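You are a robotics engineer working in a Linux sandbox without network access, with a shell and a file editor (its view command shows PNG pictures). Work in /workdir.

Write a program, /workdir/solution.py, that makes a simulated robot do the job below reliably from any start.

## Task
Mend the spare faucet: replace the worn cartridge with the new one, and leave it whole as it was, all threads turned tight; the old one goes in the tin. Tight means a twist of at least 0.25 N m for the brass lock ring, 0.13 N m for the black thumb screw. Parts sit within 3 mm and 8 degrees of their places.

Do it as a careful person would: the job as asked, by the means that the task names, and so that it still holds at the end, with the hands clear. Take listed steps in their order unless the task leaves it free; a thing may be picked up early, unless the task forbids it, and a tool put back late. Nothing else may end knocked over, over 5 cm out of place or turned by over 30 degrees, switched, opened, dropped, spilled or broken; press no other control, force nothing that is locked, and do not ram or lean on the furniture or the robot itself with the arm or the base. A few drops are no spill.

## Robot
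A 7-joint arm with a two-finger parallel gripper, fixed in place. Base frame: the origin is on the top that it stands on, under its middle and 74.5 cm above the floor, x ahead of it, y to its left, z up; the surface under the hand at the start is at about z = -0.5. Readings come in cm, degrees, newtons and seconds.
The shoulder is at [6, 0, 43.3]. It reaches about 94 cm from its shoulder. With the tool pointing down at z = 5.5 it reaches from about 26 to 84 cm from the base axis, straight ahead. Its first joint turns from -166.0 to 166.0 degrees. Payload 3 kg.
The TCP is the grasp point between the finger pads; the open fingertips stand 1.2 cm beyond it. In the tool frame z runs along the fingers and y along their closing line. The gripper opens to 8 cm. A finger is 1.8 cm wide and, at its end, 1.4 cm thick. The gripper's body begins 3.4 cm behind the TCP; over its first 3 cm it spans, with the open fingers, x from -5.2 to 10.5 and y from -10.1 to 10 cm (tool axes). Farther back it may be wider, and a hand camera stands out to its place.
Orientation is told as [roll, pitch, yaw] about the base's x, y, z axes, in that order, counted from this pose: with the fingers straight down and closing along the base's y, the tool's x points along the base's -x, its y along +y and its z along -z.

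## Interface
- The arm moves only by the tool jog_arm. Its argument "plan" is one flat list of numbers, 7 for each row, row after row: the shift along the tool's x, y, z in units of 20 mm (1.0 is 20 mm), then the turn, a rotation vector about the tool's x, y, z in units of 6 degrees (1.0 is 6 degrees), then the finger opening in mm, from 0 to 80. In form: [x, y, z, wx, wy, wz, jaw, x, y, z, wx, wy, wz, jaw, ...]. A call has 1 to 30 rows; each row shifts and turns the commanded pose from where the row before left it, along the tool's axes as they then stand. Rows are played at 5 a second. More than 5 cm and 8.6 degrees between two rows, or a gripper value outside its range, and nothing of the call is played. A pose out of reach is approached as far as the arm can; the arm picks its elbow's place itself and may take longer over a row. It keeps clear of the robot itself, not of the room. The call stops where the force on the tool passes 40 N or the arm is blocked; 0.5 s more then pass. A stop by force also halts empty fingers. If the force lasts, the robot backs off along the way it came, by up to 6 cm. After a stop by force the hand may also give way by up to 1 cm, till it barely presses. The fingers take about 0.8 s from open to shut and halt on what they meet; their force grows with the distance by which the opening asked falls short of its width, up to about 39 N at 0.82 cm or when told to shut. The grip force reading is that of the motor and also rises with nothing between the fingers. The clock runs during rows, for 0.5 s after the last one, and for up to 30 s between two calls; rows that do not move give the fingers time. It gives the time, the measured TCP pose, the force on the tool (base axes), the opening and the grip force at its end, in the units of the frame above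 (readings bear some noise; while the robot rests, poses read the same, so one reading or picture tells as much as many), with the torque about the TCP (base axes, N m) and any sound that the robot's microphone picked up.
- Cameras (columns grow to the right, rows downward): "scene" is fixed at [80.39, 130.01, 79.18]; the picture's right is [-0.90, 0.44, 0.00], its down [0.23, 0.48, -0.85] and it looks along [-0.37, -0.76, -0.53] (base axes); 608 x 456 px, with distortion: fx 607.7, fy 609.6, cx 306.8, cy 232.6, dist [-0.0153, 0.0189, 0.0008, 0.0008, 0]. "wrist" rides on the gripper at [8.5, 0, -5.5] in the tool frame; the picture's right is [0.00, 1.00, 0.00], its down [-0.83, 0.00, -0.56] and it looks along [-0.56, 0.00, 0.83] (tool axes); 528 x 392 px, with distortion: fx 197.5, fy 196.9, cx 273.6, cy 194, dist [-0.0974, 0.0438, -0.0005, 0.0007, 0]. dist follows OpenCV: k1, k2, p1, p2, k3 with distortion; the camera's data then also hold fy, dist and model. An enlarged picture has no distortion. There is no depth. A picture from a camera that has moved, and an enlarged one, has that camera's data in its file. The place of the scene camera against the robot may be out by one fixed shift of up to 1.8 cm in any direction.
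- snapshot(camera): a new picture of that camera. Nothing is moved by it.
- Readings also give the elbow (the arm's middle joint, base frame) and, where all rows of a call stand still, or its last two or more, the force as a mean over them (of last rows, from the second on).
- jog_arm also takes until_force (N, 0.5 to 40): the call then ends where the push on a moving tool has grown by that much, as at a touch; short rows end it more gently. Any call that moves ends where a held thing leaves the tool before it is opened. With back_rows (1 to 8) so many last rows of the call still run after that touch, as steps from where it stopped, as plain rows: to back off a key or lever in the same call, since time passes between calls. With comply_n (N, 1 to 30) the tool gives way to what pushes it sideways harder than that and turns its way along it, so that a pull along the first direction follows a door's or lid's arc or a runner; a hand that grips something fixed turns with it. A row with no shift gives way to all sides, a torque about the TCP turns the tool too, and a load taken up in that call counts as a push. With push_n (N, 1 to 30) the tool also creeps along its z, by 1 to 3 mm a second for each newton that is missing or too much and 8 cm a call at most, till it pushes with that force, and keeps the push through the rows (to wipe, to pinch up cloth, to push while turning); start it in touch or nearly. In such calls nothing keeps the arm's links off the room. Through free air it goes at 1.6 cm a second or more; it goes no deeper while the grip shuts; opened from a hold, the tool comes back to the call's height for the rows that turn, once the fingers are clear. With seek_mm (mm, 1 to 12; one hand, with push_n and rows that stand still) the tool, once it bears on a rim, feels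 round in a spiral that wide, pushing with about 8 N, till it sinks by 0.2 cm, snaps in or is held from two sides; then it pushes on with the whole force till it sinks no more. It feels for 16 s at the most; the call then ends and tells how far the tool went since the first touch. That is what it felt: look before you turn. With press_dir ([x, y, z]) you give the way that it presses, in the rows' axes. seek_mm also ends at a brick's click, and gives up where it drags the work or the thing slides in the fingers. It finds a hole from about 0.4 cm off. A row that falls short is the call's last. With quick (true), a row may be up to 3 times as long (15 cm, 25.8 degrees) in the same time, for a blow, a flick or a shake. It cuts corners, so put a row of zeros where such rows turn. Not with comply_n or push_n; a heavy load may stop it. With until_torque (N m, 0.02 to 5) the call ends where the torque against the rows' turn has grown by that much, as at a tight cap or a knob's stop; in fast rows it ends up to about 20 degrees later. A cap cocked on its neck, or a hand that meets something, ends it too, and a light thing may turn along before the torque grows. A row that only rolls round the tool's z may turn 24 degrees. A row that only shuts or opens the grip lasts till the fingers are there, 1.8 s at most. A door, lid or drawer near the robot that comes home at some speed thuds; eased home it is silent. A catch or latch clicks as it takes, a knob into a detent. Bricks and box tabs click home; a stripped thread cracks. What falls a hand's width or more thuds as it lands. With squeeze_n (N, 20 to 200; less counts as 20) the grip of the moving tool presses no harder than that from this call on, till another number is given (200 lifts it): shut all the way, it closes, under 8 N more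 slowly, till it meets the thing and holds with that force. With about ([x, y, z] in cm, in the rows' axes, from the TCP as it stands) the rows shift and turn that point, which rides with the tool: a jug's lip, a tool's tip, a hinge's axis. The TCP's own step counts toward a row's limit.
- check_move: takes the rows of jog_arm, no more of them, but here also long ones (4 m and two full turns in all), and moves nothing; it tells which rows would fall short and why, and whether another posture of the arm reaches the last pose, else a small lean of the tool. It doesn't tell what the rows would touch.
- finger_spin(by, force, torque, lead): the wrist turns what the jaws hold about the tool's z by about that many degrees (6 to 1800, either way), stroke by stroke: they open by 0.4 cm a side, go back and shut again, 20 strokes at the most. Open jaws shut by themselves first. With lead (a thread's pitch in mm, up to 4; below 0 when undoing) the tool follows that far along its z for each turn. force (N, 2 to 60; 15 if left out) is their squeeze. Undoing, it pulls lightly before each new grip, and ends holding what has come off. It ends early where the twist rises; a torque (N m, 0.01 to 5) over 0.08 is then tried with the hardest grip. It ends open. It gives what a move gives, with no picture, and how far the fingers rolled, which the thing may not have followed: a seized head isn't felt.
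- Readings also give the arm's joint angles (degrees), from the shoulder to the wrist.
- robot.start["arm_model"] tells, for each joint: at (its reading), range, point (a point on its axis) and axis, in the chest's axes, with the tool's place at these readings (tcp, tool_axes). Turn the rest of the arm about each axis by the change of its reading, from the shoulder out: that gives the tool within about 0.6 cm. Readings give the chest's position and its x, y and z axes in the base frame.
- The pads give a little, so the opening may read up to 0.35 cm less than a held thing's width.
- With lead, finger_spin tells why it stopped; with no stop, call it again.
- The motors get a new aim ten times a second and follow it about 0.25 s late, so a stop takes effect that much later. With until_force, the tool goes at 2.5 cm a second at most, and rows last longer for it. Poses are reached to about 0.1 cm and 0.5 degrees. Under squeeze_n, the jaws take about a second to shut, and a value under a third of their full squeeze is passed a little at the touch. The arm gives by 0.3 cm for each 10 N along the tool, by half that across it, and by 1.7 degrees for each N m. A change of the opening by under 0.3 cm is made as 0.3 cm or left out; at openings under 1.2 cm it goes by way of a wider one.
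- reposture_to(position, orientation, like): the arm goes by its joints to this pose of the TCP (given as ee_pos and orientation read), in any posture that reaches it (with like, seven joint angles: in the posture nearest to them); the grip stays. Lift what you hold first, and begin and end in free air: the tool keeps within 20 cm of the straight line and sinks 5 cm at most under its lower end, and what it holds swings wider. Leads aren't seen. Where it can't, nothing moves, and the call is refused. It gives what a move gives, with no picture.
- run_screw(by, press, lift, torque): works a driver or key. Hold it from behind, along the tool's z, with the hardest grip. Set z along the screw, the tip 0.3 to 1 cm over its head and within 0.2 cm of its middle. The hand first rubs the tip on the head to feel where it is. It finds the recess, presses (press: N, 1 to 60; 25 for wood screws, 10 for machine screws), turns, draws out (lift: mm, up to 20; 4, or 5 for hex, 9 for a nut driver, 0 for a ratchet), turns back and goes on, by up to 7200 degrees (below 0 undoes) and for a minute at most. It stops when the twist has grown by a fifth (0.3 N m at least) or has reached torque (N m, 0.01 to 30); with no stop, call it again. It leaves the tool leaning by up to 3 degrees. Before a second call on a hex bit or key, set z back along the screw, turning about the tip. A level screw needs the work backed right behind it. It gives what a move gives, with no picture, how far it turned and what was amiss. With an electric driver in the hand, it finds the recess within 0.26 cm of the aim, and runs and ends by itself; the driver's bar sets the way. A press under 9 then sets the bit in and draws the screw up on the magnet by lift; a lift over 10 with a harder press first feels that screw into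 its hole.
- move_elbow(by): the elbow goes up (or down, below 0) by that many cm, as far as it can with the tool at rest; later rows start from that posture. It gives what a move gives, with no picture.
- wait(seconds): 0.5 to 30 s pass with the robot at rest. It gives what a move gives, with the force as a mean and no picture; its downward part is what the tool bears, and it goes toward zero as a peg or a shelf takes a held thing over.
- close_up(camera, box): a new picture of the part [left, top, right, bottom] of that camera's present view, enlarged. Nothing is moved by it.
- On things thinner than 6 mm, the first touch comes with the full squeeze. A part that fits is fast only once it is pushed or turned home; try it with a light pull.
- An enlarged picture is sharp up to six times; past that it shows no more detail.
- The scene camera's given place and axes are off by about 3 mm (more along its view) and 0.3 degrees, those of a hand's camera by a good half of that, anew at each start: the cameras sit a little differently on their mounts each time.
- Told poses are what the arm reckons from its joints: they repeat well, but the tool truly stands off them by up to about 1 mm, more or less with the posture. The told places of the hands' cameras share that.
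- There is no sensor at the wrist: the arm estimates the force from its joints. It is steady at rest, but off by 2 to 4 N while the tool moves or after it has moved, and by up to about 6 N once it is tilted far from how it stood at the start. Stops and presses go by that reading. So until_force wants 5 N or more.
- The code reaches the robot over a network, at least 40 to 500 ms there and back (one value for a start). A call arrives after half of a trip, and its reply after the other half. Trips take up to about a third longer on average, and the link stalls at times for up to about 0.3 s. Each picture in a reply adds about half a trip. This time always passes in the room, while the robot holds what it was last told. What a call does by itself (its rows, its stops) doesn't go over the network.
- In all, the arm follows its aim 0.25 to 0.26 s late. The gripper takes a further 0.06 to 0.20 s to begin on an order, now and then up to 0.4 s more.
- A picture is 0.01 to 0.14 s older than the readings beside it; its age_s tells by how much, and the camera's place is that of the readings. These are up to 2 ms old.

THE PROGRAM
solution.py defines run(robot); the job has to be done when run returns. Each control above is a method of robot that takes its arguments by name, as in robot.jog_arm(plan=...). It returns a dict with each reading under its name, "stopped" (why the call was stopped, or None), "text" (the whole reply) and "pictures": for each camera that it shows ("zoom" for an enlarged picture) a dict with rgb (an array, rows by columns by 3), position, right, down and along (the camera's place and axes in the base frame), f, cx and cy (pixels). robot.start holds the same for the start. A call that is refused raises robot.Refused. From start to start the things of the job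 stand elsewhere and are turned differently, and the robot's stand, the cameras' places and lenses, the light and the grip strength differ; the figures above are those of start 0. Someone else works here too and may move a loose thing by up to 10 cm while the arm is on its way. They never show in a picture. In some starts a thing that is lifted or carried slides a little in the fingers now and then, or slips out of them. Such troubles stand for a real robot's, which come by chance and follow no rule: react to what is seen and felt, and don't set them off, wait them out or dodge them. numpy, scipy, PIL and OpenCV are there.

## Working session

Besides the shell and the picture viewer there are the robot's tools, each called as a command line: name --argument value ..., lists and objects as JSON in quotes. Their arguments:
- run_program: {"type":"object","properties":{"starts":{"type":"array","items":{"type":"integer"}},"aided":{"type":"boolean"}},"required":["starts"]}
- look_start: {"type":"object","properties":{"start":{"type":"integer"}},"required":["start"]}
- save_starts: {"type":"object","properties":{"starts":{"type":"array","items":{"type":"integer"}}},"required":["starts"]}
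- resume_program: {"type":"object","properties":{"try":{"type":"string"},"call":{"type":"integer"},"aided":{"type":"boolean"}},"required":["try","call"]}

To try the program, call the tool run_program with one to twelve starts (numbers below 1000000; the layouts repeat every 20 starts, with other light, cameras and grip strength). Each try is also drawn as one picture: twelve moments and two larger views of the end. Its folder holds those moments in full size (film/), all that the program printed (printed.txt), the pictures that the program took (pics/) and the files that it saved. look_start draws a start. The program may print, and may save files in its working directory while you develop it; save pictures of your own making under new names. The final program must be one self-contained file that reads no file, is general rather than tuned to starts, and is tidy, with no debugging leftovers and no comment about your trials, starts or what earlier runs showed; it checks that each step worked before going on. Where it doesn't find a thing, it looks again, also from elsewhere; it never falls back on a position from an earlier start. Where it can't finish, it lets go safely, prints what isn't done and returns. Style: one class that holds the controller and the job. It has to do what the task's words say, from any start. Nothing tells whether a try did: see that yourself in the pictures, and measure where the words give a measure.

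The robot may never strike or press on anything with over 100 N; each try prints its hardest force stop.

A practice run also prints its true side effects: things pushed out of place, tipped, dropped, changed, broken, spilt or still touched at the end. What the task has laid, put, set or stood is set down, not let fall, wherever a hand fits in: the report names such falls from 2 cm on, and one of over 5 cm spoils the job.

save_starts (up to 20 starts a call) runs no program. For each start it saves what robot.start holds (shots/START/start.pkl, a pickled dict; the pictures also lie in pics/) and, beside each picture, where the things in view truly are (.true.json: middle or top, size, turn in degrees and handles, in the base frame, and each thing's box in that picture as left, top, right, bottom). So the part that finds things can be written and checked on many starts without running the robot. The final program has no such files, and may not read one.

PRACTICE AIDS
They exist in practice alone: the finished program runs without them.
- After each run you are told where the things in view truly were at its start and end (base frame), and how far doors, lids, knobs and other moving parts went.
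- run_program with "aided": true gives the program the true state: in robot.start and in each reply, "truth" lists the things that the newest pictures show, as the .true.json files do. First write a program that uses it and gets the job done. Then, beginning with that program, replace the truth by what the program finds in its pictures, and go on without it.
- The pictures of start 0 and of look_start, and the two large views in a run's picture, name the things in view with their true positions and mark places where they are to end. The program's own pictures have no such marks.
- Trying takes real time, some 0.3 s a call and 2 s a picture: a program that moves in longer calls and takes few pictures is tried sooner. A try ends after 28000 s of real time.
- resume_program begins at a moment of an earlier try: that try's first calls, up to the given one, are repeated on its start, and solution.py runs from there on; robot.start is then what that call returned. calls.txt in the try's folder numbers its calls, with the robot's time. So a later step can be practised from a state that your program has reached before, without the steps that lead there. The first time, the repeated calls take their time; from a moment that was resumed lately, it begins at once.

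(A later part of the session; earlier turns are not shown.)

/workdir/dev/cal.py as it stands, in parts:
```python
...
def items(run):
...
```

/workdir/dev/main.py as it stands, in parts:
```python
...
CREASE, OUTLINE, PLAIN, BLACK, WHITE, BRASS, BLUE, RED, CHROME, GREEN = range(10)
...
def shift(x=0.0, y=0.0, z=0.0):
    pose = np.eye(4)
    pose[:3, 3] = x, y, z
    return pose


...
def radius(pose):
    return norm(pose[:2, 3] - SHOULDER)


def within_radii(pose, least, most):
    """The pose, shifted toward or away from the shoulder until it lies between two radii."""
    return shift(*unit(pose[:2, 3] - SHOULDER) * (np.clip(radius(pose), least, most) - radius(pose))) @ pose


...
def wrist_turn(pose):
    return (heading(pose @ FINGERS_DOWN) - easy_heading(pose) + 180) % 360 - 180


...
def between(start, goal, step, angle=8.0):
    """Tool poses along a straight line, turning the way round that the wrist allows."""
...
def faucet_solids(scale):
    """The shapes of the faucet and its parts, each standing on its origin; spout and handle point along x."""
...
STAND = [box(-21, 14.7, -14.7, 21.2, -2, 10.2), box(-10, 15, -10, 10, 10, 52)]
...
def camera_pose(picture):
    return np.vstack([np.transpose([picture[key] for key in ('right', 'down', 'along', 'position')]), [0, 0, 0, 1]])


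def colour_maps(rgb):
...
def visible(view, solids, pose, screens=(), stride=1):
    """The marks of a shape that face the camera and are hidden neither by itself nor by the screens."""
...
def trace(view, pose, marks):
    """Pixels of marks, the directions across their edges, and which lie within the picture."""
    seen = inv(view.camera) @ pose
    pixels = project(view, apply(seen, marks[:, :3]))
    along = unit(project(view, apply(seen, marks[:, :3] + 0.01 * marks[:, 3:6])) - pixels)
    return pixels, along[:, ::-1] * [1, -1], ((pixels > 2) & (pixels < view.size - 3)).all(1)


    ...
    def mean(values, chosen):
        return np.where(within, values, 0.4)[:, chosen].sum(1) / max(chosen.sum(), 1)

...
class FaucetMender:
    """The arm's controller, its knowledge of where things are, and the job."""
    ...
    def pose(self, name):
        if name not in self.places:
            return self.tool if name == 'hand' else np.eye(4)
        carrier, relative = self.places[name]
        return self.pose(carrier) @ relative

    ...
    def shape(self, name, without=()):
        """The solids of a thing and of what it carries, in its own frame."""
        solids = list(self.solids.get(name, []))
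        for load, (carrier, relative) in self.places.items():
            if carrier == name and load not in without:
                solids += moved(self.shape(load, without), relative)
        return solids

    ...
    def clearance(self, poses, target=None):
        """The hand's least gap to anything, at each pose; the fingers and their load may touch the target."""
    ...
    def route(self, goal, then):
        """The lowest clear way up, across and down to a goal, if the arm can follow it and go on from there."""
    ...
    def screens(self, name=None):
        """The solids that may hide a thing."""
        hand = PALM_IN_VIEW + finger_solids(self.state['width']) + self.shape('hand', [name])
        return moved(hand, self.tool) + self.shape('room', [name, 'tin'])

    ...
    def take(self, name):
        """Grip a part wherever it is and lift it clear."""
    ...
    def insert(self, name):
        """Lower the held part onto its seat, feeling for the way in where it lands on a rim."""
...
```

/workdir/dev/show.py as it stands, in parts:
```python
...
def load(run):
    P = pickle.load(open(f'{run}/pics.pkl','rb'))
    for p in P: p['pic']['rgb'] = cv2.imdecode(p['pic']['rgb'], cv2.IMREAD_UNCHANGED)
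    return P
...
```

```bash
cd /workdir && sed -n '/==== remove lever/,/==== remove ring/p' runs/028_start28/log.txt | cut -c1-260 | grep -v "stroke screw"; grep -n "STOP\|SETBACK\|MOVED\|heard\|MISS" runs/028_start*/log.txt | grep -v "no clear way\|sank and\|heard pop\|heard snap" | cut -c10-250
```

```text
48 81s ==== remove lever elbow [-6.  8.  3.]
52 90s see #17 faucet room 0.643 err [-0.05  0.03 -0.06] tilt 0.0/0 yaw 0.2  0.9s
102 176s approach 18 wrist 46 lean 0 gap [1.59] at [-5.45 -0.12] r 58 0.0s
103 176s see #18 faucet room 0.643 err [-0.03 -0.01 -0.06] tilt 0.0/0 yaw 0.4  1.1s
106 182s grip lever 3.639 37.1 [ 0.04  0.01 -0.06] [-0.2, 0.8, -0.1] -139.0 -139.0
109 187s see #19 lever hand 0.501 err [-0.08 -0.05 -0.02] tilt 1.5/2 yaw 1.1 chg [-0.   -0.02 -0.05] [-0.2  1.4 -0.7] 0.5s
111 192s approach 395 wrist -10 lean 1 gap [1.86] at [ 3.34 14.49] r 44 0.4s
112 192s see #20 lever hand 0.49 err [-0.03 -0.11  0.01] tilt 0.8/0 yaw -0.5 chg [0.03 0.01 0.  ] [-0.   0.9  1.5] 0.5s
115 197s release lever room dz 0.097 [-1.0, 1.5, 0.7] tilt 0
119 201s see #21 lever room 0.625 err [-0.06  0.05 -0.07] tilt 0.0/0 yaw -1.1  0.6s
119 201s ==== remove dome elbow [-8.  5.  3.]
122 207s approach 162 wrist 6 lean 0 gap [0.5] at [-5.49 -0.12] r 58 0.1s
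123 207s see #22 faucet room 0.679 err [-0.05 -0.04 -0.06] tilt 0.0/0 yaw 0.4  1.1s
126 214s grip dome 5.12 36.6 [ 0.06 -0.02 -0.04] [0.7, 0.9, 0.5] -139.0 -139.0
127 214s heard pop
129 220s see #23 dome hand 0.509 err [-0.08 -0.05 -0.09] tilt 0.1/0 chg [0.02 0.   0.01] [ 0.  -0.1 -0. ] 0.5s
131 220s STOP stopped in row 19: the force on the tool passed its limit at 96 N (the readings are from after the s 
131 226s !! SETBACK stopped in row 19: the force on the tool passed its limit at 96 N (the readings are from after the stop); the commanded pose is now the measured one ['remove', 'park', 'set_down', 'approach', 'approach', 'travel', 'play'] [39.0, 34.1, -3.6,
133 228s MISS #24 dome hand 0.289 err [-0.07  0.07 -0.76] tilt 6.4/75 chg [ 0.32  0.01 -0.36] [-0.2 -5.9 -0. ] 0.5s
134 228s see #25 dome hand 0.352 err [-0.06  0.15 -0.24] tilt 22.9/75 chg [ 0.32 -0.01 -0.75] [  0.2 -22.4   0. ] 0.5s
135 232s release dome lost dz 0.0 [-1.3, 1.4, 1.0] tilt 75
137 233s !! MOVED dome [34.6 24.5  4.5] [34.2 21.6  3.2] 126 tool [34.59 24.83  3.75]
138 235s !! MOVED dome [34.2 21.6  3.2] [36.  20.8  2.1] 180 tool [34.59 24.84  3.74]
144 241s see #27 dome lost 0.463 err [ 0.09  0.34 -0.05] tilt 0.0/180  0.5s
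144 241s ==== remove ring elbow [-3.  4.  4.]
start20/log.txt:13:45 74s MISS #15 new lost 0.065 err [ 6.52  8.65 -1.85] tilt 90.0/0 yaw 12.4  0.8s
start20/log.txt:14:46 74s MISS #16 new lost 0.072 err [16.83 27.74 -1.85] tilt 90.0/0 yaw 2.1  0.8s
start20/log.txt:15:47 74s MISS #17 new lost 0.0 err [0.   0.2  0.07] tilt 0.0/0 yaw -3.1  0.8s
start20/log.txt:16:48 74s MISS #18 new lost 0.058 err [12.6  28.89 -1.85] tilt 90.0/0 yaw 8.5  0.9s
start20/log.txt:17:52 83s MISS #20 new lost 0.096 err [20.68 42.21 -1.85] tilt 90.0/0 yaw -2.3  0.9s
start20/log.txt:108:299 469s !! SETBACK the new part does not go on ['fit', 'insert'] [26.8, 14.2, 15.5, 143.2, -29.2, 28.1, -64.1]
start21/log.txt:14:46 74s MISS #15 new lost 0.0 err [-0.03  0.07 -0.02] tilt 0.0/0 yaw 2.6  0.8s
start21/log.txt:15:47 74s MISS #16 new lost 0.128 err [-6.25 22.42 -1.92] tilt 90.0/0 yaw 1.4  0.8s
start22/log.txt:103:294 578s !! SETBACK the new part does not go on ['fit', 'insert'] [22.8, 40.5, 8.8, 94.9, -7.5, 72.6, -0.7]
start23/log.txt:14:46 73s MISS #15 new lost 0.129 err [31.35 43.43 -1.68] tilt 90.0/0 yaw 18.7  0.8s
start24/log.txt:14:46 85s MISS #15 new lost 0.184 err [-0.17 -0.   -1.7 ] tilt 90.0/0 yaw 27.4  0.8s
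start24/log.txt:15:47 85s MISS #16 new lost 0.14 err [19.52 43.08 -1.7 ] tilt 90.0/0 yaw -30.0  0.9s
start24/log.txt:16:48 85s MISS #17 new lost 0.235 err [ 7.7  21.69 -1.7 ] tilt 90.0/0 yaw 33.2  0.8s
start24/log.txt:111:319 561s STOP stopped in row 10: the held thing left the tool; the commanded pose is now the measured one 
start24/log.txt:112:319 561s !! MOVED new [44.8 42.7 10.2] [45.8 44.2 10.5] 3 tool [44.87 42.83 11.12]
start24/log.txt:113:319 561s !! MOVED ring [44.7 42.7 10.3] [45.7 44.3 10.7] 3 tool [44.87 42.83 11.12]
start24/log.txt:114:319 561s !! MOVED faucet [42.7 45.   5.6] [43.9 46.6  5.9] 3 tool [44.87 42.83 11.12]
start24/log.txt:115:319 565s !! SETBACK stopped in row 10: the held thing left the tool; the commanded pose is now the measured one ['tighten', 'roll', 'play'] [62.6, 38.0, -13.9, 118.8, 18.5, 26.7, -33.0]
start24/log.txt:119:334 589s STOP stopped in row 12: the held thing left the tool; the commanded pose is now the measured one 
start24/log.txt:120:334 589s !! MOVED new [45.9 43.7 10.2] [46.  45.5 10.7] 5 tool [45.98 43.86 11.55]
start24/log.txt:121:334 589s !! MOVED ring [45.8 43.7 10.3] [46.  45.5 10.9] 5 tool [45.98 43.86 11.55]
start24/log.txt:122:334 589s !! MOVED faucet [44.  46.1  5.6] [44.6 48.   6. ] 5 tool [45.98 43.86 11.55]
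start24/log.txt:123:334 592s !! SETBACK stopped in row 12: the held thing left the tool; the commanded pose is now the measured one ['tighten', 'roll', 'play'] [65.3, 39.2, -16.4, 115.5, 23.0, 29.3, -39.6]
start24/log.txt:124:335 592s !! MOVED new [46.  45.5 10.7] [45.6 44.7 10.2] 0 tool [45.32 43.44 11.72]
start24/log.txt:125:335 592s !! MOVED ring [46.  45.5 10.9] [45.6 44.7 10.3] 0 tool [45.32 43.44 11.72]
start24/log.txt:131:363 640s STOP stopped in row 13: the force on the tool passed its limit at 41 N (the readings are from after the s 
start24/log.txt:132:363 640s !! MOVED new [45.5 44.7 10.2] [46.3 46.9 10.7] 8 tool [45.62 44.84 11.43]
start24/log.txt:133:363 640s !! MOVED ring [45.5 44.7 10.3] [46.2 47.  10.9] 8 tool [45.62 44.84 11.43]
start24/log.txt:134:363 640s !! MOVED faucet [44.7 47.6  5.6] [46.6 49.3  5.7] 8 tool [45.62 44.84 11.43]
start24/log.txt:135:363 644s !! SETBACK stopped in row 13: the force on the tool passed its limit at 41 N (the readings are from after the stop); the commanded pose is now the measured one ['tighten', 'roll', 'play'] [74.4, 41.5, -23.7, 114.
start24/log.txt:136:365 646s !! MOVED ring [46.4 46.2 10.7] [46.3 45.4 10.3] 0 tool [43.96 44.26 11.34]
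start24/log.txt:142:388 684s !! MOVED faucet [46.7 48.3  5.6] [49.5 43.7  5.6] 0 tool [46.29 45.46 11.4 ]
start24/log.txt:144:395 698s STOP stopped in row 10: the held thing left the tool; the commanded pose is now the measured one 
start24/log.txt:145:395 698s !! MOVED new [46.9 45.4 10.2] [45.8 43.7 10.9] 8 tool [46.55 45.08 11.36]
start24/log.txt:146:395 698s !! MOVED ring [47.  45.4 10.3] [45.8 43.7 11.1] 8 tool [46.55 45.08 11.36]
start24/log.txt:147:395 698s !! MOVED faucet [49.4 43.7  5.6] [48.5 42.9  6.2] 8 tool [46.55 45.08 11.36]
start24/log.txt:148:395 701s !! SETBACK stopped in row 10: the held thing left the tool; the commanded pose is now the measured one ['tighten', 'roll', 'play'] [72.2, 43.3, -22.2, 110.0, 31.0, 31.2, -56.0]
start24/log.txt:149:397 703s !! MOVED new [45.2 44.2 10.6] [44.4 44.4 10.2] 0 tool [46.17 47.02 12.06]
start24/log.txt:150:397 703s !! MOVED ring [45.2 44.2 10.7] [44.4 44.5 10.3] 0 tool [46.17 47.02 12.06]
start24/log.txt:151:397 703s !! MOVED faucet [48.1 43.3  6. ] [47.3 43.7  5.6] 0 tool [46.17 47.02 12.06]
start24/log.txt:152:401 711s MISS #58 faucet room 0.235 err [-1.6   3.79 -0.07] tilt 0.0/0 yaw 87.0  0.8s
start24/log.txt:156:414 734s STOP stopped in row 12: the held thing left the tool; the commanded pose is now the measured one 
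start24/log.txt:157:414 734s !! MOVED new [44.4 44.4 10.2] [44.  42.1 11. ] 13 tool [44.35 44.4  11.54]
start24/log.txt:158:414 734s !! MOVED ring [44.4 44.4 10.3] [44.1 42.1 11.2] 13 tool [44.35 44.4  11.54]
start24/log.txt:159:414 734s !! MOVED faucet [47.3 43.7  5.6] [47.2 41.6  6.6] 13 tool [44.35 44.4  11.54]
start24/log.txt:160:414 738s !! SETBACK stopped in row 12: the held thing left the tool; the commanded pose is now the measured one ['tighten', 'roll', 'play'] [76.2, 41.6, -26.1, 114.3, 33.4, 29.9, -27.7]
start24/log.txt:162:416 740s !! MOVED new [44.2 42.4 10.9] [45.  44.1 10.2] 0 tool [45.65 44.84 12.52]
start24/log.txt:163:416 740s !! MOVED ring [44.2 42.4 11.1] [45.  44.1 10.3] 0 tool [45.65 44.84 12.52]
start24/log.txt:164:416 740s !! MOVED faucet [47.3 41.8  6.4] [47.7 42.7  5.6] 0 tool [45.65 44.84 12.52]
start27/log.txt:15:47 76s MISS #15 new lost 0.166 err [23.92 36.87 -1.68] tilt 90.0/0 yaw -42.1  0.8s
start27/log.txt:16:48 76s MISS #16 new lost 0.068 err [33.93 26.24  0.19] tilt 0.0/0 yaw 14.3  0.8s
start27/log.txt:17:49 76s MISS #17 new lost 0.101 err [29.9  29.26 -1.68] tilt 90.0/0 yaw 31.2  0.8s
start27/log.txt:18:50 76s MISS #18 new lost 0.114 err [17.66 25.17 -1.28] tilt 90.0/0 yaw 25.3  0.9s
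start27/log.txt:19:51 76s MISS #19 new lost 0.0 err [0.13 0.27 0.19] tilt 0.0/0 yaw 43.8  0.7s
start27/log.txt:20:52 76s MISS #20 new lost 0.104 err [36.47 19.87 -1.68] tilt 90.0/0 yaw -8.8  0.8s
start28/log.txt:15:47 81s MISS #15 new lost 0.0 err [-0.05  0.1  -0.03] tilt 0.0/0 yaw 34.7  0.7s
start28/log.txt:39:131 220s STOP stopped in row 19: the force on the tool passed its limit at 96 N (the readings are from after the s 
start28/log.txt:40:131 226s !! SETBACK stopped in row 19: the force on the tool passed its limit at 96 N (the readings are from after the stop); the commanded pose is now the measured one ['remove', 'park', 'set_down', 'approach', 'approach'
start28/log.txt:41:133 228s MISS #24 dome hand 0.289 err [-0.07  0.07 -0.76] tilt 6.4/75 chg [ 0.32  0.01 -0.36] [-0.2 -5.9 -0. ] 0.5s
start28/log.txt:44:137 233s !! MOVED dome [34.6 24.5  4.5] [34.2 21.6  3.2] 126 tool [34.59 24.83  3.75]
start28/log.txt:45:138 235s !! MOVED dome [34.2 21.6  3.2] [36.  20.8  2.1] 180 tool [34.59 24.84  3.74]
start29/log.txt:16:48 82s MISS #15 new lost 0.126 err [42.54 26.78 -1.66] tilt 90.0/0 yaw 15.9  0.8s
start29/log.txt:17:49 82s MISS #16 new lost 0.125 err [32.95 17.11 -1.26] tilt 90.0/0 yaw 27.9  0.8s
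```

```bash
cd /workdir && sed -n '/==== tighten ring/,$p' runs/028_start24/log.txt | cut -c1-200 | head -22; grep -h "END\|CAL" runs/028_start*/log.txt | cut -c1-220
```

```text
267 471s ==== tighten ring elbow [ 4. 13.  4.]
271 476s see #50 faucet room 0.63 err [-0.01  0.01 -0.02] tilt 0.0/0 yaw -0.3  0.9s
275 484s   stroke ring 4.559 19.0 [ 0.02  0.   -0.02] [-3.0, 1.2, 1.4] 12.0 -128.0
282 496s   stroke ring 4.559 18.3 [ 0.02  0.   -0.1 ] [0.7, 2.8, 0.5] 151.0 -128.0
289 509s   stroke ring 4.517 19.0 [ 0.02  0.01 -0.08] [-2.7, 1.5, -1.3] -69.0 -128.0
296 522s   stroke ring 4.476 18.9 [-0.01  0.01 -0.07] [-0.1, -0.3, -0.9] 71.0 -128.0
303 535s   stroke ring 4.517 18.7 [ 0.04  0.04 -0.01] [-0.6, -0.2, 0.0] -150.0 -128.0
310 548s   stroke ring 4.559 19.1 [ 0.01  0.1  -0.06] [-0.8, 0.2, -1.1] 110.0 -131.0
317 560s   stroke ring 4.559 18.4 [-0.06  0.1  -0.09] [-2.8, -0.5, 0.3] 102.0 -137.0
319 561s STOP stopped in row 10: the held thing left the tool; the commanded pose is now the measured one 
319 561s !! MOVED new [44.8 42.7 10.2] [45.8 44.2 10.5] 3 tool [44.87 42.83 11.12]
319 561s !! MOVED ring [44.7 42.7 10.3] [45.7 44.3 10.7] 3 tool [44.87 42.83 11.12]
319 561s !! MOVED faucet [42.7 45.   5.6] [43.9 46.6  5.9] 3 tool [44.87 42.83 11.12]
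319 565s !! SETBACK stopped in row 10: the held thing left the tool; the commanded pose is now the measured one ['tighten', 'roll', 'play'] [62.6, 38.0, -13.9, 118.8, 18.5, 26.7, -33.0]
325 576s see #51 faucet room 0.677 err [-0.01 -0.01 -0.03] tilt 0.0/0 yaw 0.7  1.0s
328 580s see #52 faucet room 0.666 err [-0.01 -0.   -0.03] tilt 0.0/0 yaw 0.6  1.0s
332 588s   stroke ring 4.517 17.5 [ 0.21 -0.01 -0.05] [3.9, -0.3, 0.4] 96.0 -143.0
334 589s STOP stopped in row 12: the held thing left the tool; the commanded pose is now the measured one 
334 589s !! MOVED new [45.9 43.7 10.2] [46.  45.5 10.7] 5 tool [45.98 43.86 11.55]
334 589s !! MOVED ring [45.8 43.7 10.3] [46.  45.5 10.9] 5 tool [45.98 43.86 11.55]
334 589s !! MOVED faucet [44.  46.1  5.6] [44.6 48.   6. ] 5 tool [45.98 43.86 11.55]
334 592s !! SETBACK stopped in row 12: the held thing left the tool; the commanded pose is now the measured one ['tighten', 'roll', 'play'] [65.3, 39.2, -16.4, 115.5, 23.0, 29.3, -39.6]
40 70s CAL 0.977 floor 0.238 [0.2, 10.1] err [-0.09 -0.05  0.02] tilt 0.0/0 [-0.06  0.12  0.12] [-0.25  0.08  0.09]
551 839s END {'new': (0.04, 0), 'ring': (-0.03, 0), 'dome': (-0.04, 0), 'lever': (0.04, 0), 'screw': (-0.07, 0)} lever yaw 2.0 new yaw 0.0 worn [0.  0.  3.5] faucet -5.0
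38 68s CAL 1.013 floor 0.476 [0.4, 10.6] err [ 0.03 -0.01  0.03] tilt 0.0/0 [-0.02  0.14 -0.07] [-0.04  0.1   0.11]
631 915s END {'new': (0.12, 0), 'ring': (0.04, 0), 'dome': (0.04, 0), 'lever': (0.01, 0), 'screw': (-0.03, 0)} lever yaw 1.0 new yaw 1.0 worn [-0.2  0.1  3.6] faucet -8.0
39 68s CAL 0.995 floor -0.056 [-0.1, 9.9] err [-0.01 -0.02  0.01] tilt 0.0/0 [-0.06  0.18  0.13] [-0.17  0.02  0.07]
551 803s END {'new': (0.03, 0), 'ring': (0.01, 0), 'dome': (0.01, 0), 'lever': (0.03, 0), 'screw': (-0.09, 0)} lever yaw 1.0 new yaw 1.0 worn [ 0.  -0.1  3.5] faucet -11.0
39 84s CAL 0.948 floor 0.572 [0.4, 10.1] err [-0.06  0.04  0.05] tilt 0.0/0 [ 0.24 -0.06  0.09] [-0.08  0.1  -0.08]
622 1142s END {'new': (0.13, 0), 'ring': (0.04, 0), 'dome': (0.13, 0), 'lever': (0.1, 0), 'screw': (0.1, 0)} lever yaw 5.0 new yaw 0.0 worn [-1.6 -1.3  3.4] faucet -7.0
39 67s CAL 0.968 floor 0.422 [0.2, 10.1] err [ 0.06 -0.04  0.02] tilt 0.0/0 [0.02 0.02 0.24] [-0.08  0.06 -0.07]
250 381s END {'new': (-6.0, 0), 'ring': (-8.85, 0), 'dome': (-8.66, 0), 'lever': (-11.55, 0), 'screw': (-11.56, 0)} lever yaw 1.0 new yaw -26.0 worn [0.  0.1 3.4] faucet -1.0
39 78s CAL 0.959 floor 0.819 [0.7, 10.4] err [-0.1  -0.04  0.01] tilt 0.0/0 [ 0.11 -0.02  0.36] [-0.03 -0.   -0.  ]
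416 741s END {'new': (0.06, 0), 'ring': (0.04, 0), 'dome': (-8.57, 0), 'lever': (-11.44, 0), 'screw': (-11.43, 0)} lever yaw -237.0 new yaw -1.0 worn [-1.5 -1.8  3.5] faucet 192.0
40 80s CAL 1.033 floor 0.241 [0.2, 10.6] err [-0.08  0.13  0.  ] tilt 0.0/0 [-0.07  0.09  0.21] [-0.2   0.09 -0.16]
148 262s END {'new': (-6.4, 0), 'ring': (-0.04, 0), 'dome': (-9.23, 0), 'lever': (-12.32, 0), 'screw': (-12.38, 0)} lever yaw -1.0 new yaw 1.0 worn [-19.6 -10.6   9.7] faucet 0.0
39 70s CAL 0.949 floor 0.046 [-0.1, 9.5] err [-0.06  0.01  0.04] tilt 0.0/0 [-0.05 -0.07  0.17] [ 0.06  0.21 -0.02]
547 849s END {'new': (0.11, 0), 'ring': (0.02, 0), 'dome': (0.01, 0), 'lever': (0.07, 0), 'screw': (-0.02, 0)} lever yaw 1.0 new yaw 2.0 worn [0.  0.2 3.4] faucet -10.0
40 70s CAL 0.984 floor 0.997 [0.8, 10.8] err [-0.04 -0.06  0.05] tilt 0.0/0 [ 0.08 -0.06  0.3 ] [ 0.   -0.02 -0.05]
540 788s END {'new': (0.1, 0), 'ring': (0.01, 0), 'dome': (0.11, 0), 'lever': (0.06, 0), 'screw': (0.05, 0)} lever yaw 2.0 new yaw 0.0 worn [0.  0.  3.5] faucet 
40 74s CAL 1.019 floor 0.648 [0.7, 10.9] err [-0.02  0.01 -0.03] tilt 0.0/0 [-0.06 -0.06  0.09] [-0.15  0.01  0.06]
239 391s END {'new': (-6.32, 0), 'ring': (-9.32, 0), 'dome': (-9.11, 180), 'lever': (-12.16, 0), 'screw': (-12.21, 0)} lever yaw 317.0 new yaw -21.0 worn [-1.6 -1.2  3.6] faucet 0.0
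40 74s CAL 0.942 floor 0.686 [0.4, 10.1] err [-0.   -0.    0.11] tilt 0.0/0 [-0.01 -0.1   0.16] [-0.    0.46 -0.03]
253 411s END {'new': (-5.84, 0), 'ring': (-8.61, 0), 'dome': (-8.42, 0), 'lever': (-11.24, 0), 'screw': (-11.23, 0)} lever yaw 271.0 new yaw -27.0 worn [-0.2 -0.1  3.4] faucet -1.0
38 81s CAL 1.024 floor 0.035 [-0.1, 10.3] err [ 0.02 -0.08  0.  ] tilt 0.0/0 [ 0.04 -0.02 -0.5 ] [-0.06 -0.03 -0.05]
586 1047s END {'new': (0.15, 0), 'ring': (0.04, 0), 'dome': (0.05, 0), 'lever': (0.08, 0), 'screw': (0.04, 0)} lever yaw -1.0 new yaw 0.0 worn [-0.1  0.   3.6] faucet -6.0
```

```bash
cd /workdir && sed -n 12,18p runs/028_start28/log.txt | cut -c1-200; sed -n 131p runs/028_start28/calls.txt | cut -c1-300; for s in 14 20 21 22 23 24 25 26 27 28 29 30; do echo $s $(grep -h "CAL" runs/028_start$s/log.txt | cut -d' ' -f4-8) $(grep -h "grip dome" runs/028_start$s/log.txt | head -1| cut -d' ' -f5,6) $(grep -h "PRESS" runs/028_start$s/log.txt | cut -d' ' -f4-6 | tr '\n' ';') ; done; for s in 14 20 21 22 26 27 30; do echo $s $(grep -h "twist\|=== tighten" runs/028_start$s/log.txt | awk '{print $4 ($5>0&&$5<9?"*":"")}' | tr '\n' ' '); done;  sed -n '/==== fit new/,/==== fit ring/p' runs/028_start20/log.txt | cut -c1-170 | grep -v "steer True"
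```

```text
40 74s PRESS lever -0.11 0
40 74s CAL 1.019 floor 0.648 [0.7, 10.9] err [-0.02  0.01 -0.03] tilt 0.0/0 [-0.06 -0.06  0.09] [-0.15  0.01  0.06]
43 78s tin #13 True ('err [0.02 0.16 0.01] tilt 0.0/None yaw -0.4', array([ 8.84, 10.74])) [10.2, 8.4]
47 81s MISS #15 new lost 0.0 err [-0.05  0.1  -0.03] tilt 0.0/0 yaw 34.7  0.7s
48 81s see #16 new lost 0.477 err [13.61 19.98 -1.97] tilt 90.0/0 yaw 12.2  0.7s
48 81s ==== remove lever elbow [-6.  8.  3.]
52 90s see #17 faucet room 0.643 err [-0.05  0.03 -0.06] tilt 0.0/0 yaw 0.2  0.9s
131 226.0 s jog_arm
14 0.977 floor 0.238 [0.2, 10.1] 5.116 35.9 lever -0.032 2;new -0.036 0;ring -0.085 0;dome -0.017 0;lever 0.05 2;screw 0.423 0;screw 0.044 0;
20 1.013 floor 0.476 [0.4, 10.6] 5.142 30.7 lever 0.133 0;new -0.043 0;ring -0.108 0;dome -0.027 0;lever 0.016 4;screw 0.382 0;screw 0.054 0;
21 0.995 floor -0.056 [-0.1, 9.9] 5.107 44.3 lever -0.008 2;new -0.037 1;ring -0.09 0;dome -0.045 0;lever 0.01 4;screw 0.366 0;screw 0.028 0;
22 0.948 floor 0.572 [0.4, 10.1] 5.171 38.6 lever -0.109 0;new -0.082 0;ring -0.136 0;dome -0.021 0;lever 0.025 4;screw 0.41 0;screw 0.074 0;
23 0.968 floor 0.422 [0.2, 10.1] 5.195 44.2 lever -0.19 1;
24 0.959 floor 0.819 [0.7, 10.4] 5.175 37.6 lever -0.312 3;new -0.05 0;
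25 1.033 floor 0.241 [0.2, 10.6] 5.122 40.3 lever -0.121 3;
26 0.949 floor 0.046 [-0.1, 9.5] 5.161 37.0 lever -0.185 2;new -0.103 0;ring -0.132 0;dome -0.041 0;lever -0.019 3;screw 0.354 0;screw 0.035 0;
27 0.984 floor 0.997 [0.8, 10.8] 5.164 43.8 lever -0.28 4;new -0.087 0;ring -0.102 0;dome -0.038 0;lever 0.051 4;screw 0.418 0;screw 0.069 0;
28 1.019 floor 0.648 [0.7, 10.9] 5.12 36.6 lever -0.11 0;
29 0.942 floor 0.686 [0.4, 10.1] 5.211 32.9 lever -0.184 0;
30 1.024 floor 0.035 [-0.1, 10.3] 5.185 33.5 lever 0.402 3;new -0.096 0;ring -0.107 0;dome -0.034 0;lever 0.016 3;screw 0.411 0;screw 0.081 0;
14 tighten 0.121 0.69* 0.59* tighten 0.158 0.425* 0.58*
20 tighten -0.079 0.57* 0.54* tighten -0.027 0.158* 0.184*
21 tighten 0.143 0.84* 0.66* tighten 0.177 0.58* 0.412*
22 tighten 0.175 0.76* 0.94* tighten 0.128 0.328* 0.318*
26 tighten -0.108 0.54* 0.47* tighten -0.085 0.2* 0.27*
27 tighten 0.084 0.87* 0.55* tighten 0.056 0.41* 0.45*
30 tighten -0.006 0.55* 0.6* tighten 0.034 0.181* 0.158* -0.004 0.216* 0.258*
257 394s ==== fit new elbow [-7. -1. -1.]
260 401s approach 36 wrist 39 lean 12 gap [1.1] at [-8.53 14.8 ] r 31 0.1s
261 401s see #42 new room 0.75 err [0.07 0.   0.07] tilt 0.0/0 yaw 0.7  0.5s
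264 405s grip new 0.938 31.1 [ 0.03 -0.03  0.01] [1.0, 0.9, 2.3] -57.0 -139.0
266 406s see #43 new hand 0.689 err [ 0.08  0.01 -0.04] tilt 0.4/0 yaw 0.6 chg [-0.04  0.02  0.05] [-0.4  0.  -0. ] 0.4s
268 410s approach 4 wrist 43 lean 12 gap [6.11] at [-5.28  0.17] r 45 0.1s
269 410s see #44 faucet room 0.664 err [0.06 0.06 0.03] tilt 0.0/0 yaw 0.1  0.6s
270 410s see #45 new hand 0.666 err [ 0.02  0.05 -0.  ] tilt 0.3/0 yaw -0.1 chg [ 0.01 -0.01  0.01] [ 0.1 -0.  -0. ] 0.4s
272 412s see #46 new hand 0.648 err [ 0.07 -0.02 -0.02] tilt 0.4/0 yaw 0.3 chg [ 0.04 -0.    0.  ] [-0.  -0.  -0.1] 0.4s
275 417s   steer False h 2.983 off [ 0.02 -0.02] [0.5, 1.6, 0.3] tilt 0
276 417s STOP stopped in row 3: it sank and bears again, or is held from two sides; the commanded pose is now the  [0.01, -0.48, -1.26]
279 433s approach 4 wrist 43 lean 12 gap [6.12] at [-5.26  0.16] r 45 0.1s
280 433s see #47 faucet room 0.669 err [0.08 0.02 0.03] tilt 0.0/0 yaw 0.2  0.7s
281 433s see #48 new hand 0.647 err [ 0.08 -0.01 -0.08] tilt 2.4/2 yaw 0.3 chg [-0.01 -0.01 -0.06] [ 0.2 -2.6  0. ] 0.4s
283 435s see #49 new hand 0.669 err [ 0.01 -0.06 -0.02] tilt 0.3/0 yaw 0.3 chg [-0.01  0.01  0.01] [-0.  0.  0.] 0.4s
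286 439s   steer False h 2.991 off [0.04 0.03] [-1.2, 0.5, 1.5] tilt 0
287 439s STOP stopped in row 3: it sank and bears again, or is held from two sides; the commanded pose is now the  [0.27, -0.33, -1.58]
290 452s approach 4 wrist 43 lean 14 gap [5.98] at [-5.33  0.17] r 45 0.1s
291 452s see #50 faucet room 0.65 err [0.07 0.02 0.03] tilt 0.0/0 yaw 0.0  0.7s
292 452s see #51 new hand 0.65 err [ 0.06 -0.06 -0.03] tilt 0.5/1 yaw 0.3 chg [-0.    0.01 -0.03] [0.3 0.6 0. ] 0.4s
294 454s see #52 new hand 0.66 err [ 0.05  0.02 -0.1 ] tilt 0.3/0 yaw -0.1 chg [-0.02 -0.02  0.01] [ 0.1  0.2 -0. ] 0.4s
297 459s   steer False h 2.971 off [0.05 0.03] [-0.4, 1.1, 1.9] tilt 0
298 459s STOP stopped in row 3: it sank and bears again, or is held from two sides; the commanded pose is now the  [0.28, -0.24, -1.45]
299 469s !! SETBACK the new part does not go on ['fit', 'insert'] [26.8, 14.2, 15.5, 143.2, -29.2, 28.1, -64.1]
301 470s see #53 new hand 0.649 err [-0.01 -0.04 -0.08] tilt 4.1/4 yaw 0.5 chg [-0.01  0.01  0.01] [0.2 0.3 0. ] 0.4s
303 474s approach 112 wrist -14 lean 13 gap [1.74] at [ 6.16 -7.41] r 54 0.2s
304 474s see #54 new hand 0.55 err [ 0.02 -0.   -0.06] tilt 0.2/0 yaw -0.3 chg [-0.02 -0.    0.01] [-0.1  0.1 -0.1] 0.5s
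307 478s release new room dz -0.093 [-0.2, 0.7, 1.2] tilt 0
311 481s see #55 new room 0.6 err [-0.02 -0.08  0.07] tilt 0.0/0 yaw 1.0  0.5s
316 487s approach 36 wrist -13 lean 12 gap [1.63] at [ 6.2  -7.45] r 55 0.0s
317 487s see #56 new room 0.571 err [-0.02 -0.06  0.07] tilt 0.0/0 yaw 0.6  0.4s
320 492s grip new 0.938 31.0 [-0.02  0.03  0.05] [0.6, 1.4, 1.8] -94.0 -140.0
322 493s see #57 new hand 0.542 err [-0.01 -0.   -0.04] tilt 0.3/0 yaw 0.7 chg [-0.08 -0.02  0.12] [0.2 0.3 0. ] 0.5s
324 497s approach 4 wrist 43 lean 12 gap [6.14] at [-5.35  0.18] r 45 0.1s
325 497s see #58 faucet room 0.662 err [0.09 0.04 0.03] tilt 0.0/0 yaw 0.4  0.7s
326 497s see #59 new hand 0.669 err [ 0.01 -0.05 -0.06] tilt 0.4/0 yaw 0.6 chg [0.04 0.01 0.01] [-0.1 -0.2 -0. ] 0.5s
328 499s see #60 new hand 0.669 err [ 0.06  0.01 -0.04] tilt 0.1/0 yaw 0.5 chg [ 0.02 -0.   -0.04] [ 0.1 -0.1  0. ] 0.4s
331 504s   steer False h 2.994 off [0.01 0.04] [0.2, 1.0, 0.8] tilt 0
332 504s STOP stopped in row 3: it sank and bears again, or is held from two sides; the commanded pose is now the  [0.11, -0.25, -2.54]
332 510s release new faucet dz 0.431 [1.4, 1.2, -0.9] tilt 3
338 516s approach 4 wrist 43 lean 0 gap [1.49] at [-5.61  0.25] r 45 0.0s
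341 523s PRESS new -0.043 0
341 523s ==== fit ring elbow [-6.  2. -6.]
```

```bash
cd /workdir && python3 dev/show.py runs/028_start28 "[14,15,16,23,24,25,26,27]" 4 440
```

```text
(no output)
```

View /workdir/m1.png

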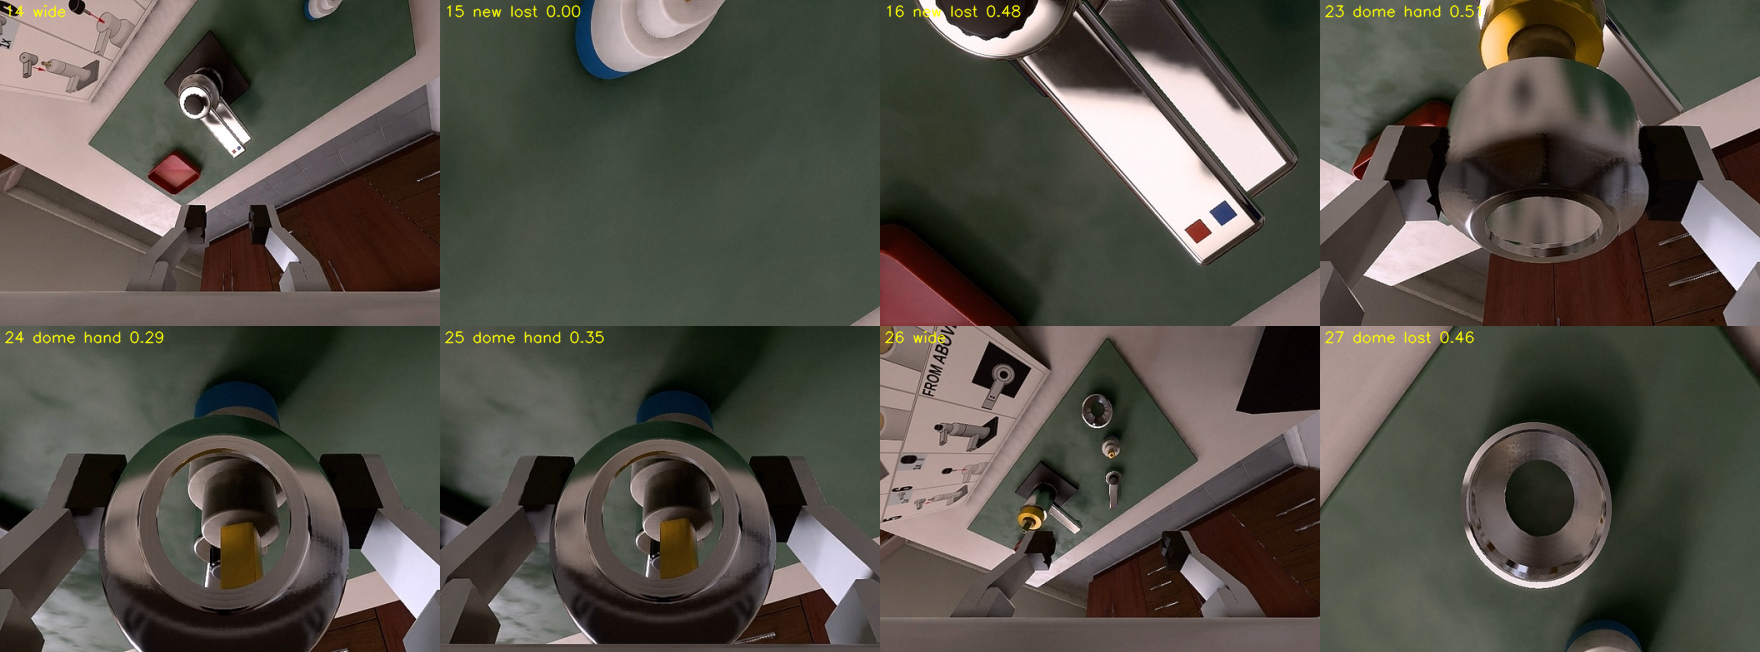

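```bash
cd /workdir && grep -n "until_torque" -B12 -A22 dev/v2.py | sed -n 1,75p; grep -h -i "torque\|stroke" runs/020_start{2,3,4}/printed.txt | cut -c1-170 | head -50
```

```text
56 stroke 0 0.03 -0.01 [-1.6, -0.9, 2.2] rose 0.0 False [12.5, 14.8] 79.0 [-14.8, 44.9, 44.7, 115.3, -50.0, 41.1, -122.6]
115 stroke 5 0.01 -0.0 [-1.1, 0.3, 0.8] rose 0.0 False [12.7, 15.1] 97.0 [-14.1, 44.0, 43.8, 115.7, -48.3, 40.2, -123.9]
128 stroke 6 0.01 -0.01 [1.3, -0.8, -1.1] rose 0.0 False [12.8, 15.1] -43.0 [-14.3, 44.1, 44.0, 115.4, -48.0, 40.5, -124.6]
140 stroke 7 -0.01 -0.0 [-1.0, 0.3, -2.7] rose 0.63 True [13.5, 15.8] 176.0 [-14.5, 43.3, 44.5, 115.7, -47.3, 41.0, -124.6]
213 stroke 0 -0.05 0.05 [-3.7, -4.5, -0.5] rose 0.0 False [9.2, 10.9] 130.0 [-15.7, 53.1, 44.8, 112.4, -59.3, 41.1, -118.9]
272 stroke 5 -0.02 -0.01 [0.9, -1.2, -0.4] rose 0.55 True [10.1, 11.8] 148.0 [-15.8, 51.6, 45.2, 113.1, -57.7, 41.3, -119.2]
54 stroke 0 0.05 -0.02 [-5.0, 0.0, -0.1] rose 0.0 False [12.7, 15.0] -176.0 [-9.6, 32.1, 41.7, 134.0, -46.5, 28.8, -122.8]
112 stroke 5 0.01 0.01 [-2.0, 0.4, 0.6] rose 0.0 False [12.9, 15.3] -157.0 [-8.3, 31.0, 40.6, 134.1, -44.3, 28.7, -124.5]
124 stroke 6 -0.01 0.05 [-0.4, -0.4, 1.6] rose 0.6 True [13.5, 15.9] 62.0 [-8.9, 30.1, 41.4, 134.4, -43.1, 29.0, -124.8]
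198 stroke 0 0.0 -0.02 [1.7, 0.4, 1.5] rose 0.0 False [9.3, 11.0] -82.0 [-9.0, 41.0, 39.3, 130.0, -59.4, 28.9, -114.2]
52 stroke 0 -0.06 -0.05 [-8.1, 0.0, 1.3] rose 0.0 False [13.0, 15.3] 112.0 [8.0, 40.5, 39.1, 117.5, -42.4, 36.9, -127.9]
165 stroke 0 -0.02 0.01 [-0.8, 2.2, 0.9] rose 0.0 False [9.6, 11.3] -110.0 [4.2, 50.4, 42.5, 114.0, -56.1, 38.9, -119.4]
```

```bash
cd /workdir && cat > dev/off.py <<'E'
import sys, pickle; sys.path.insert(0,'/workdir/dev')
from main import *
import main
np.set_printoptions(suppress=True, precision=2, linewidth=200)
class Fake:
    Refused=KeyError
    def check_move(self,plan): return {'text':''}
def job(run,key=None,snap=None):
    d=snap or pickle.load(open(f'/workdir/runs/{run}/states.pkl','rb'))[key][1]
    j=FaucetMender.__new__(FaucetMender); vars(j).update(d); j.furniture=STAND+j.furniture; j.solids=faucet_solids(j.scale)
    if d['tin']: j.solids['tin']=d['tin']
    j.tool=j.aim; j.state={'width':j.opening}; j.robot=Fake(); return j
E
python3 - <<'E'
import sys; sys.path.insert(0,'/workdir/dev')
from off import *
for run,key in (('028_start23','fit new'),('028_start29','fit new'),('028_start25','remove ring')):
    j=job(run,key); print(run, radius(j.pose('new')))
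    def fingers(o,s=0): j.opening=o; j.state['width']=o
    j.fingers=fingers
    def travel(goal,then=()):
        ends=j.clearance([j.aim,goal]); r=j.route(goal,then)
        h=max(j.aim[2,3],goal[2,3])+8; nearest=np.interp(h,[7,12,17],[25,29,31])
        stops=[within_radii(shift(z=h-end[2,3])@end,nearest,78) for end in (j.aim,goal)]+[goal]
        print(' wrist',round(wrist_turn(goal)),'lean',round(np.degrees(np.arccos(min(1,-goal[2,2])))),ends,r is not None,[j.clearance(between(a,b,1.5)).min().round(2) for a,b in zip([j.aim,*stops],stops)]); return False
    j.travel=travel
    oc=j.clearance
    def cl(p,t=None):
        g=oc(p,t)
        if t: print(' gaps',[(round(wrist_turn(q)),round(np.degrees(np.arccos(min(1,-q[2,2])))),round(float(x),1)) for q,x in zip(p,g)])
        return g
    j.clearance=cl
    try: j.take(key.split()[1])
    except RuntimeError as e: print(e)
E
```

```text
028_start23 54.38345356123619
 gaps [(39, 45, -11.3), (39, 38, -5.8), (-141, 45, -3.8), (-141, 38, -3.8)]
no clear way within reach
028_start29 45.57277857366771
 gaps [(39, 45, -11.5), (39, 38, -6.0), (-141, 45, -3.8), (-141, 38, -3.8)]
no clear way within reach
028_start25 22.86890591933831
 gaps [(-110, 0, 0.5), (10, 0, 0.5), (130, 0, 0.5)]
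no clear way within reach
```

```bash
cd /workdir && grep -l until_torque runs/*/solution.py | tr '\n' ' '; grep -n "def tighten" -A40 dev/v2.py | cut -c1-220; grep -h -i "torque grew" runs/0*/printed.txt | cut -c1-330 | head -14
```

```text
runs/012_start1/solution.py 364:    def tighten(self, name, pitch, turns):
365-        z = (self.seat(name) @ self.grasp_pose(name, 0))[2, 3]; lift = turns * pitch
366-        self.fingers(self.width_of(name) + 1.6); self.go(self.axis_pose(self.aim[2, 3], 110))
367-        for k in range(11):
368-            self.close_on(name, self.axis_pose(z + lift, 110), 20); self.feel()
369-            self.rise(-0.15); self.roll(200); lift = max(0, lift - pitch * 215 / 360)
370-            self.fingers(0, 200); M = []
371-            for i in range(8):
372-                if i == 3 and np.mean(M) < 0.12: break
373-                self.roll(3); M.append(self.state['moment'][2])
374-                if np.mean(M[-2:]) > 0.6: break
375-            self.log('tighten', k, M, round(np.mean(M), 2), self.T[name]['foot_top_z'], self.T[name]['yaw'], self.T['body']['yaw'])
376-            done = np.mean(M) > 0.2 if name == 'screw' else np.mean(M[-2:]) > 0.6
377-            if done and name == 'screw': self.roll(25, 5)
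378-            m0 = self.state['moment'][2]; self.play([self.aim]); m1 = self.state['moment'][2]
379-            self.fingers(self.width_of(name) + 1.6); m2 = self.state['moment'][2]
380-            self.log('   twist', m0, m1, m2, round(m0 - m2, 2))
381-            if done or (name == 'screw' and m0 - m2 > 0.15): break
382-            self.go(self.axis_pose(z + lift + 0.1, wrist_turn(self.aim))); self.roll(wrist_turn(self.aim) - 110, 22)
383-        self.rise(5, 8); self.picture('tight ' + name, self.seat(name)[:3, 3] + UP, 4)
384-    def run(self):
385-        self.survey()
386-        self.undo('screw', 0.07)
387-        for n in ('lever', 'dome', 'ring', 'worn'):
388-            for k in range(3):
389-                try:
390-                    if n == 'ring' and k == 0: self.undo('ring', 0.15)
391-                    else: self.take(n)
392-                    self.pull_off(n); self.bin() if n == 'worn' else self.park(n)
393-                    break
394-                except Lost: self.lost(n)
395-        self.travel(self.board @ shift(6, 0, 28) @ turn(z=-90) @ FINGERS_DOWN); self.picture('over2'); self.picture('over2', camera='scene')
396-        self.fit('new'); self.fit('ring'); self.tighten('ring', 0.15, 3.2); self.fit('dome'); self.fit('lever'); self.tighten('screw', 0.07, 4.3)
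397-        self.log('DONE')
398-NAMES = {'new cartridge': 'new', 'worn cartridge': 'worn', 'tap lever': 'lever', 'chrome dome': 'dome', 'black thumb screw': 'screw', 'brass lock ring': 'ring', 'spare faucet': 'body', 'scrap': 'tin', 'tap parts boar
399-def run(robot):
400-    j = Job(robot)
401-    try: j.run()
402-    except Trouble as e: j.log('TROUBLE', e); j.picture('trouble'); j.picture('trouble', camera='scene')
403-    finally: pickle.dump(j.pics, open('pics.pkl', 'wb'))
404-    print('\n' * 3 + ' ' * 2500)
542 jog | p [24.24, 46.48, 10.02] o [0.0, 0.0, 57.3] F [0.2, -0.6, 0.0] M [0.19, 0.02, -0.02] w 4.55 43.7 {'stopped': 'stopped in row 19: the torque grew by the amount asked; the commanded pose is now the meas'}
```

```bash
cd /workdir && cat > dev/t8.py <<'E'
import sys,glob; sys.path.insert(0,'/workdir/dev')
from off import *
from show import load
from collections import defaultdict
R=defaultdict(list)
for r in sorted(glob.glob(f'runs/{sys.argv[1]}_*')):
    for i,p in enumerate(load(r)):
        if 'result' not in p: continue
        j=job(None,snap=p['snap']); j.tool=p['tool']; j.state['width']=p['width']; n=p['name']
        rgb=cv2.GaussianBlur(np.float32(p['pic']['rgb'])/255,(0,0),0.9); t=p['args'][1]
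        v=SimpleNamespace(camera=camera_pose(p['pic'])@p['args'][0],focal=p['pic']['f'],centre=np.array([p['pic']['cx'],p['pic']['cy']]),size=np.array(rgb.shape[1::-1]),colours=colour_maps(np.minimum(rgb/t,1/t.max())))
        s,pose=p['result']; sol=j.shape(n)
        m=visible(v,sol,pose,j.screens(n)); a=visible(v,sol,pose)
        px,_,w=trace(v,pose,m); k=m[:,12].astype(int); c=px.round().astype(int)
        col={int(q):round(float(v.colours[q,c[w&(k==q),1],c[w&(k==q),0]].mean()),2) for q in set(k[w]) if q>OUTLINE}
        where=p['tag'].split()[1]
        R[n,where].append((s,w.sum()/len(a),col))
        if where=='lost' and n!='faucet' and s>0.2: print(r,i,n,round(s,2),round(w.sum()/len(a),2),col,round(pose[2,2]))
for k,v in R.items():
    if k[1]!='lost': print(k,len(v),'score',np.percentile([x[0] for x in v],[0,10,50]),'share',np.percentile([x[1] for x in v],[0,10,50]),{q:np.percentile([x[2][q] for x in v if q in x[2]],[0,10,50]) for q in set().union(*[x[2] for x in v])})
E
python3 dev/t8.py 028
```

```text
runs/028_start14 15 new 0.67 1.0 {4: 0.92, 5: 0.67, 6: 0.14} 1
runs/028_start20 21 new 0.74 1.0 {4: 0.97, 5: 0.83, 6: 1.0} 1
runs/028_start21 18 new 0.72 1.0 {4: 0.97, 5: 0.83, 6: 1.0} 1
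runs/028_start22 16 new 0.71 1.0 {4: 1.0, 5: 1.0, 6: 0.94} 1
runs/028_start23 16 new 0.36 0.15 {4: 1.0, 6: 0.0} 0
runs/028_start24 17 new 0.24 0.16 {4: 0.62} 0
runs/028_start24 19 new 0.76 1.0 {4: 0.98, 5: 1.0, 6: 0.81} 1
runs/028_start25 16 new 0.75 1.0 {4: 1.0, 5: 1.0, 6: 1.0} 1
runs/028_start26 15 new 0.6 1.0 {4: 0.97, 5: 0.67, 6: 0.44} 1
runs/028_start27 22 new 0.71 1.0 {4: 1.0, 5: 0.83, 6: 0.94} 1
runs/028_start28 16 new 0.48 0.1 {4: 1.0, 6: 0.0} 0
runs/028_start28 27 dome 0.46 1.0 {8: 1.0} 1
runs/028_start29 17 new 0.36 0.15 {4: 1.0, 6: 0.0} 0
runs/028_start30 15 new 0.64 1.0 {4: 1.0, 5: 0.67, 6: 0.75} 1
('faucet', 'room') 201 score [0.24 0.57 0.63] share [0.46 0.91 1.  ] {3: array([0.94, 0.98, 1.  ]), 4: array([0.2 , 0.47, 0.85]), 5: array([0.8, 0.9, 1. ]), 6: array([0.  , 0.05, 0.5 ]), 7: array([0.  , 0.05, 0.5 ]), 8: array([0.37, 1.  , 1.  ])}
('lever', 'hand') 45 score [0.41 0.46 0.51] share [0.83 0.85 1.  ] {3: array([0.81, 0.94, 1.  ]), 6: array([0.  , 0.  , 0.75]), 7: array([0.  , 0.  , 0.75]), 8: array([1., 1., 1.])}
('lever', 'room') 19 score [0.53 0.55 0.6 ] share [1. 1. 1.] {3: array([0.81, 0.87, 1.  ]), 6: array([0.25, 0.25, 0.5 ]), 7: array([0.5, 0.5, 0.5]), 8: array([1., 1., 1.])}
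('dome', 'hand') 46 score [0.29 0.45 0.5 ] share [0.98 1.   1.  ] {8: array([0.94, 0.98, 1.  ])}
('dome', 'room') 18 score [0.41 0.45 0.51] share [1. 1. 1.] {8: array([0.62, 0.68, 0.82])}
('ring', 'hand') 46 score [0.57 0.59 0.64] share [1. 1. 1.] {5: array([0.8 , 0.91, 1.  ])}
('ring', 'room') 19 score [0.47 0.5  0.57] share [1. 1. 1.] {5: array([0.8 , 0.84, 0.92])}
('worn', 'hand') 22 score [0.65 0.66 0.71] share [0.85 0.88 0.88] {5: array([0.93, 0.97, 1.  ])}
('worn', 'room') 11 score [0.54 0.55 0.57] share [1. 1. 1.] {5: array([0.82, 0.82, 0.9 ])}
('new', 'room') 12 score [0.56 0.57 0.65] share [1. 1. 1.] {4: array([0.64, 0.72, 0.93]), 5: array([0.67, 0.83, 1.  ]), 6: array([0.42, 0.79, 0.9 ])}
('new', 'hand') 42 score [0.54 0.64 0.66] share [0.77 0.86 0.88] {4: array([0.62, 0.83, 0.9 ]), 5: array([0.67, 1.  , 1.  ]), 6: array([0.58, 0.71, 0.79])}
```

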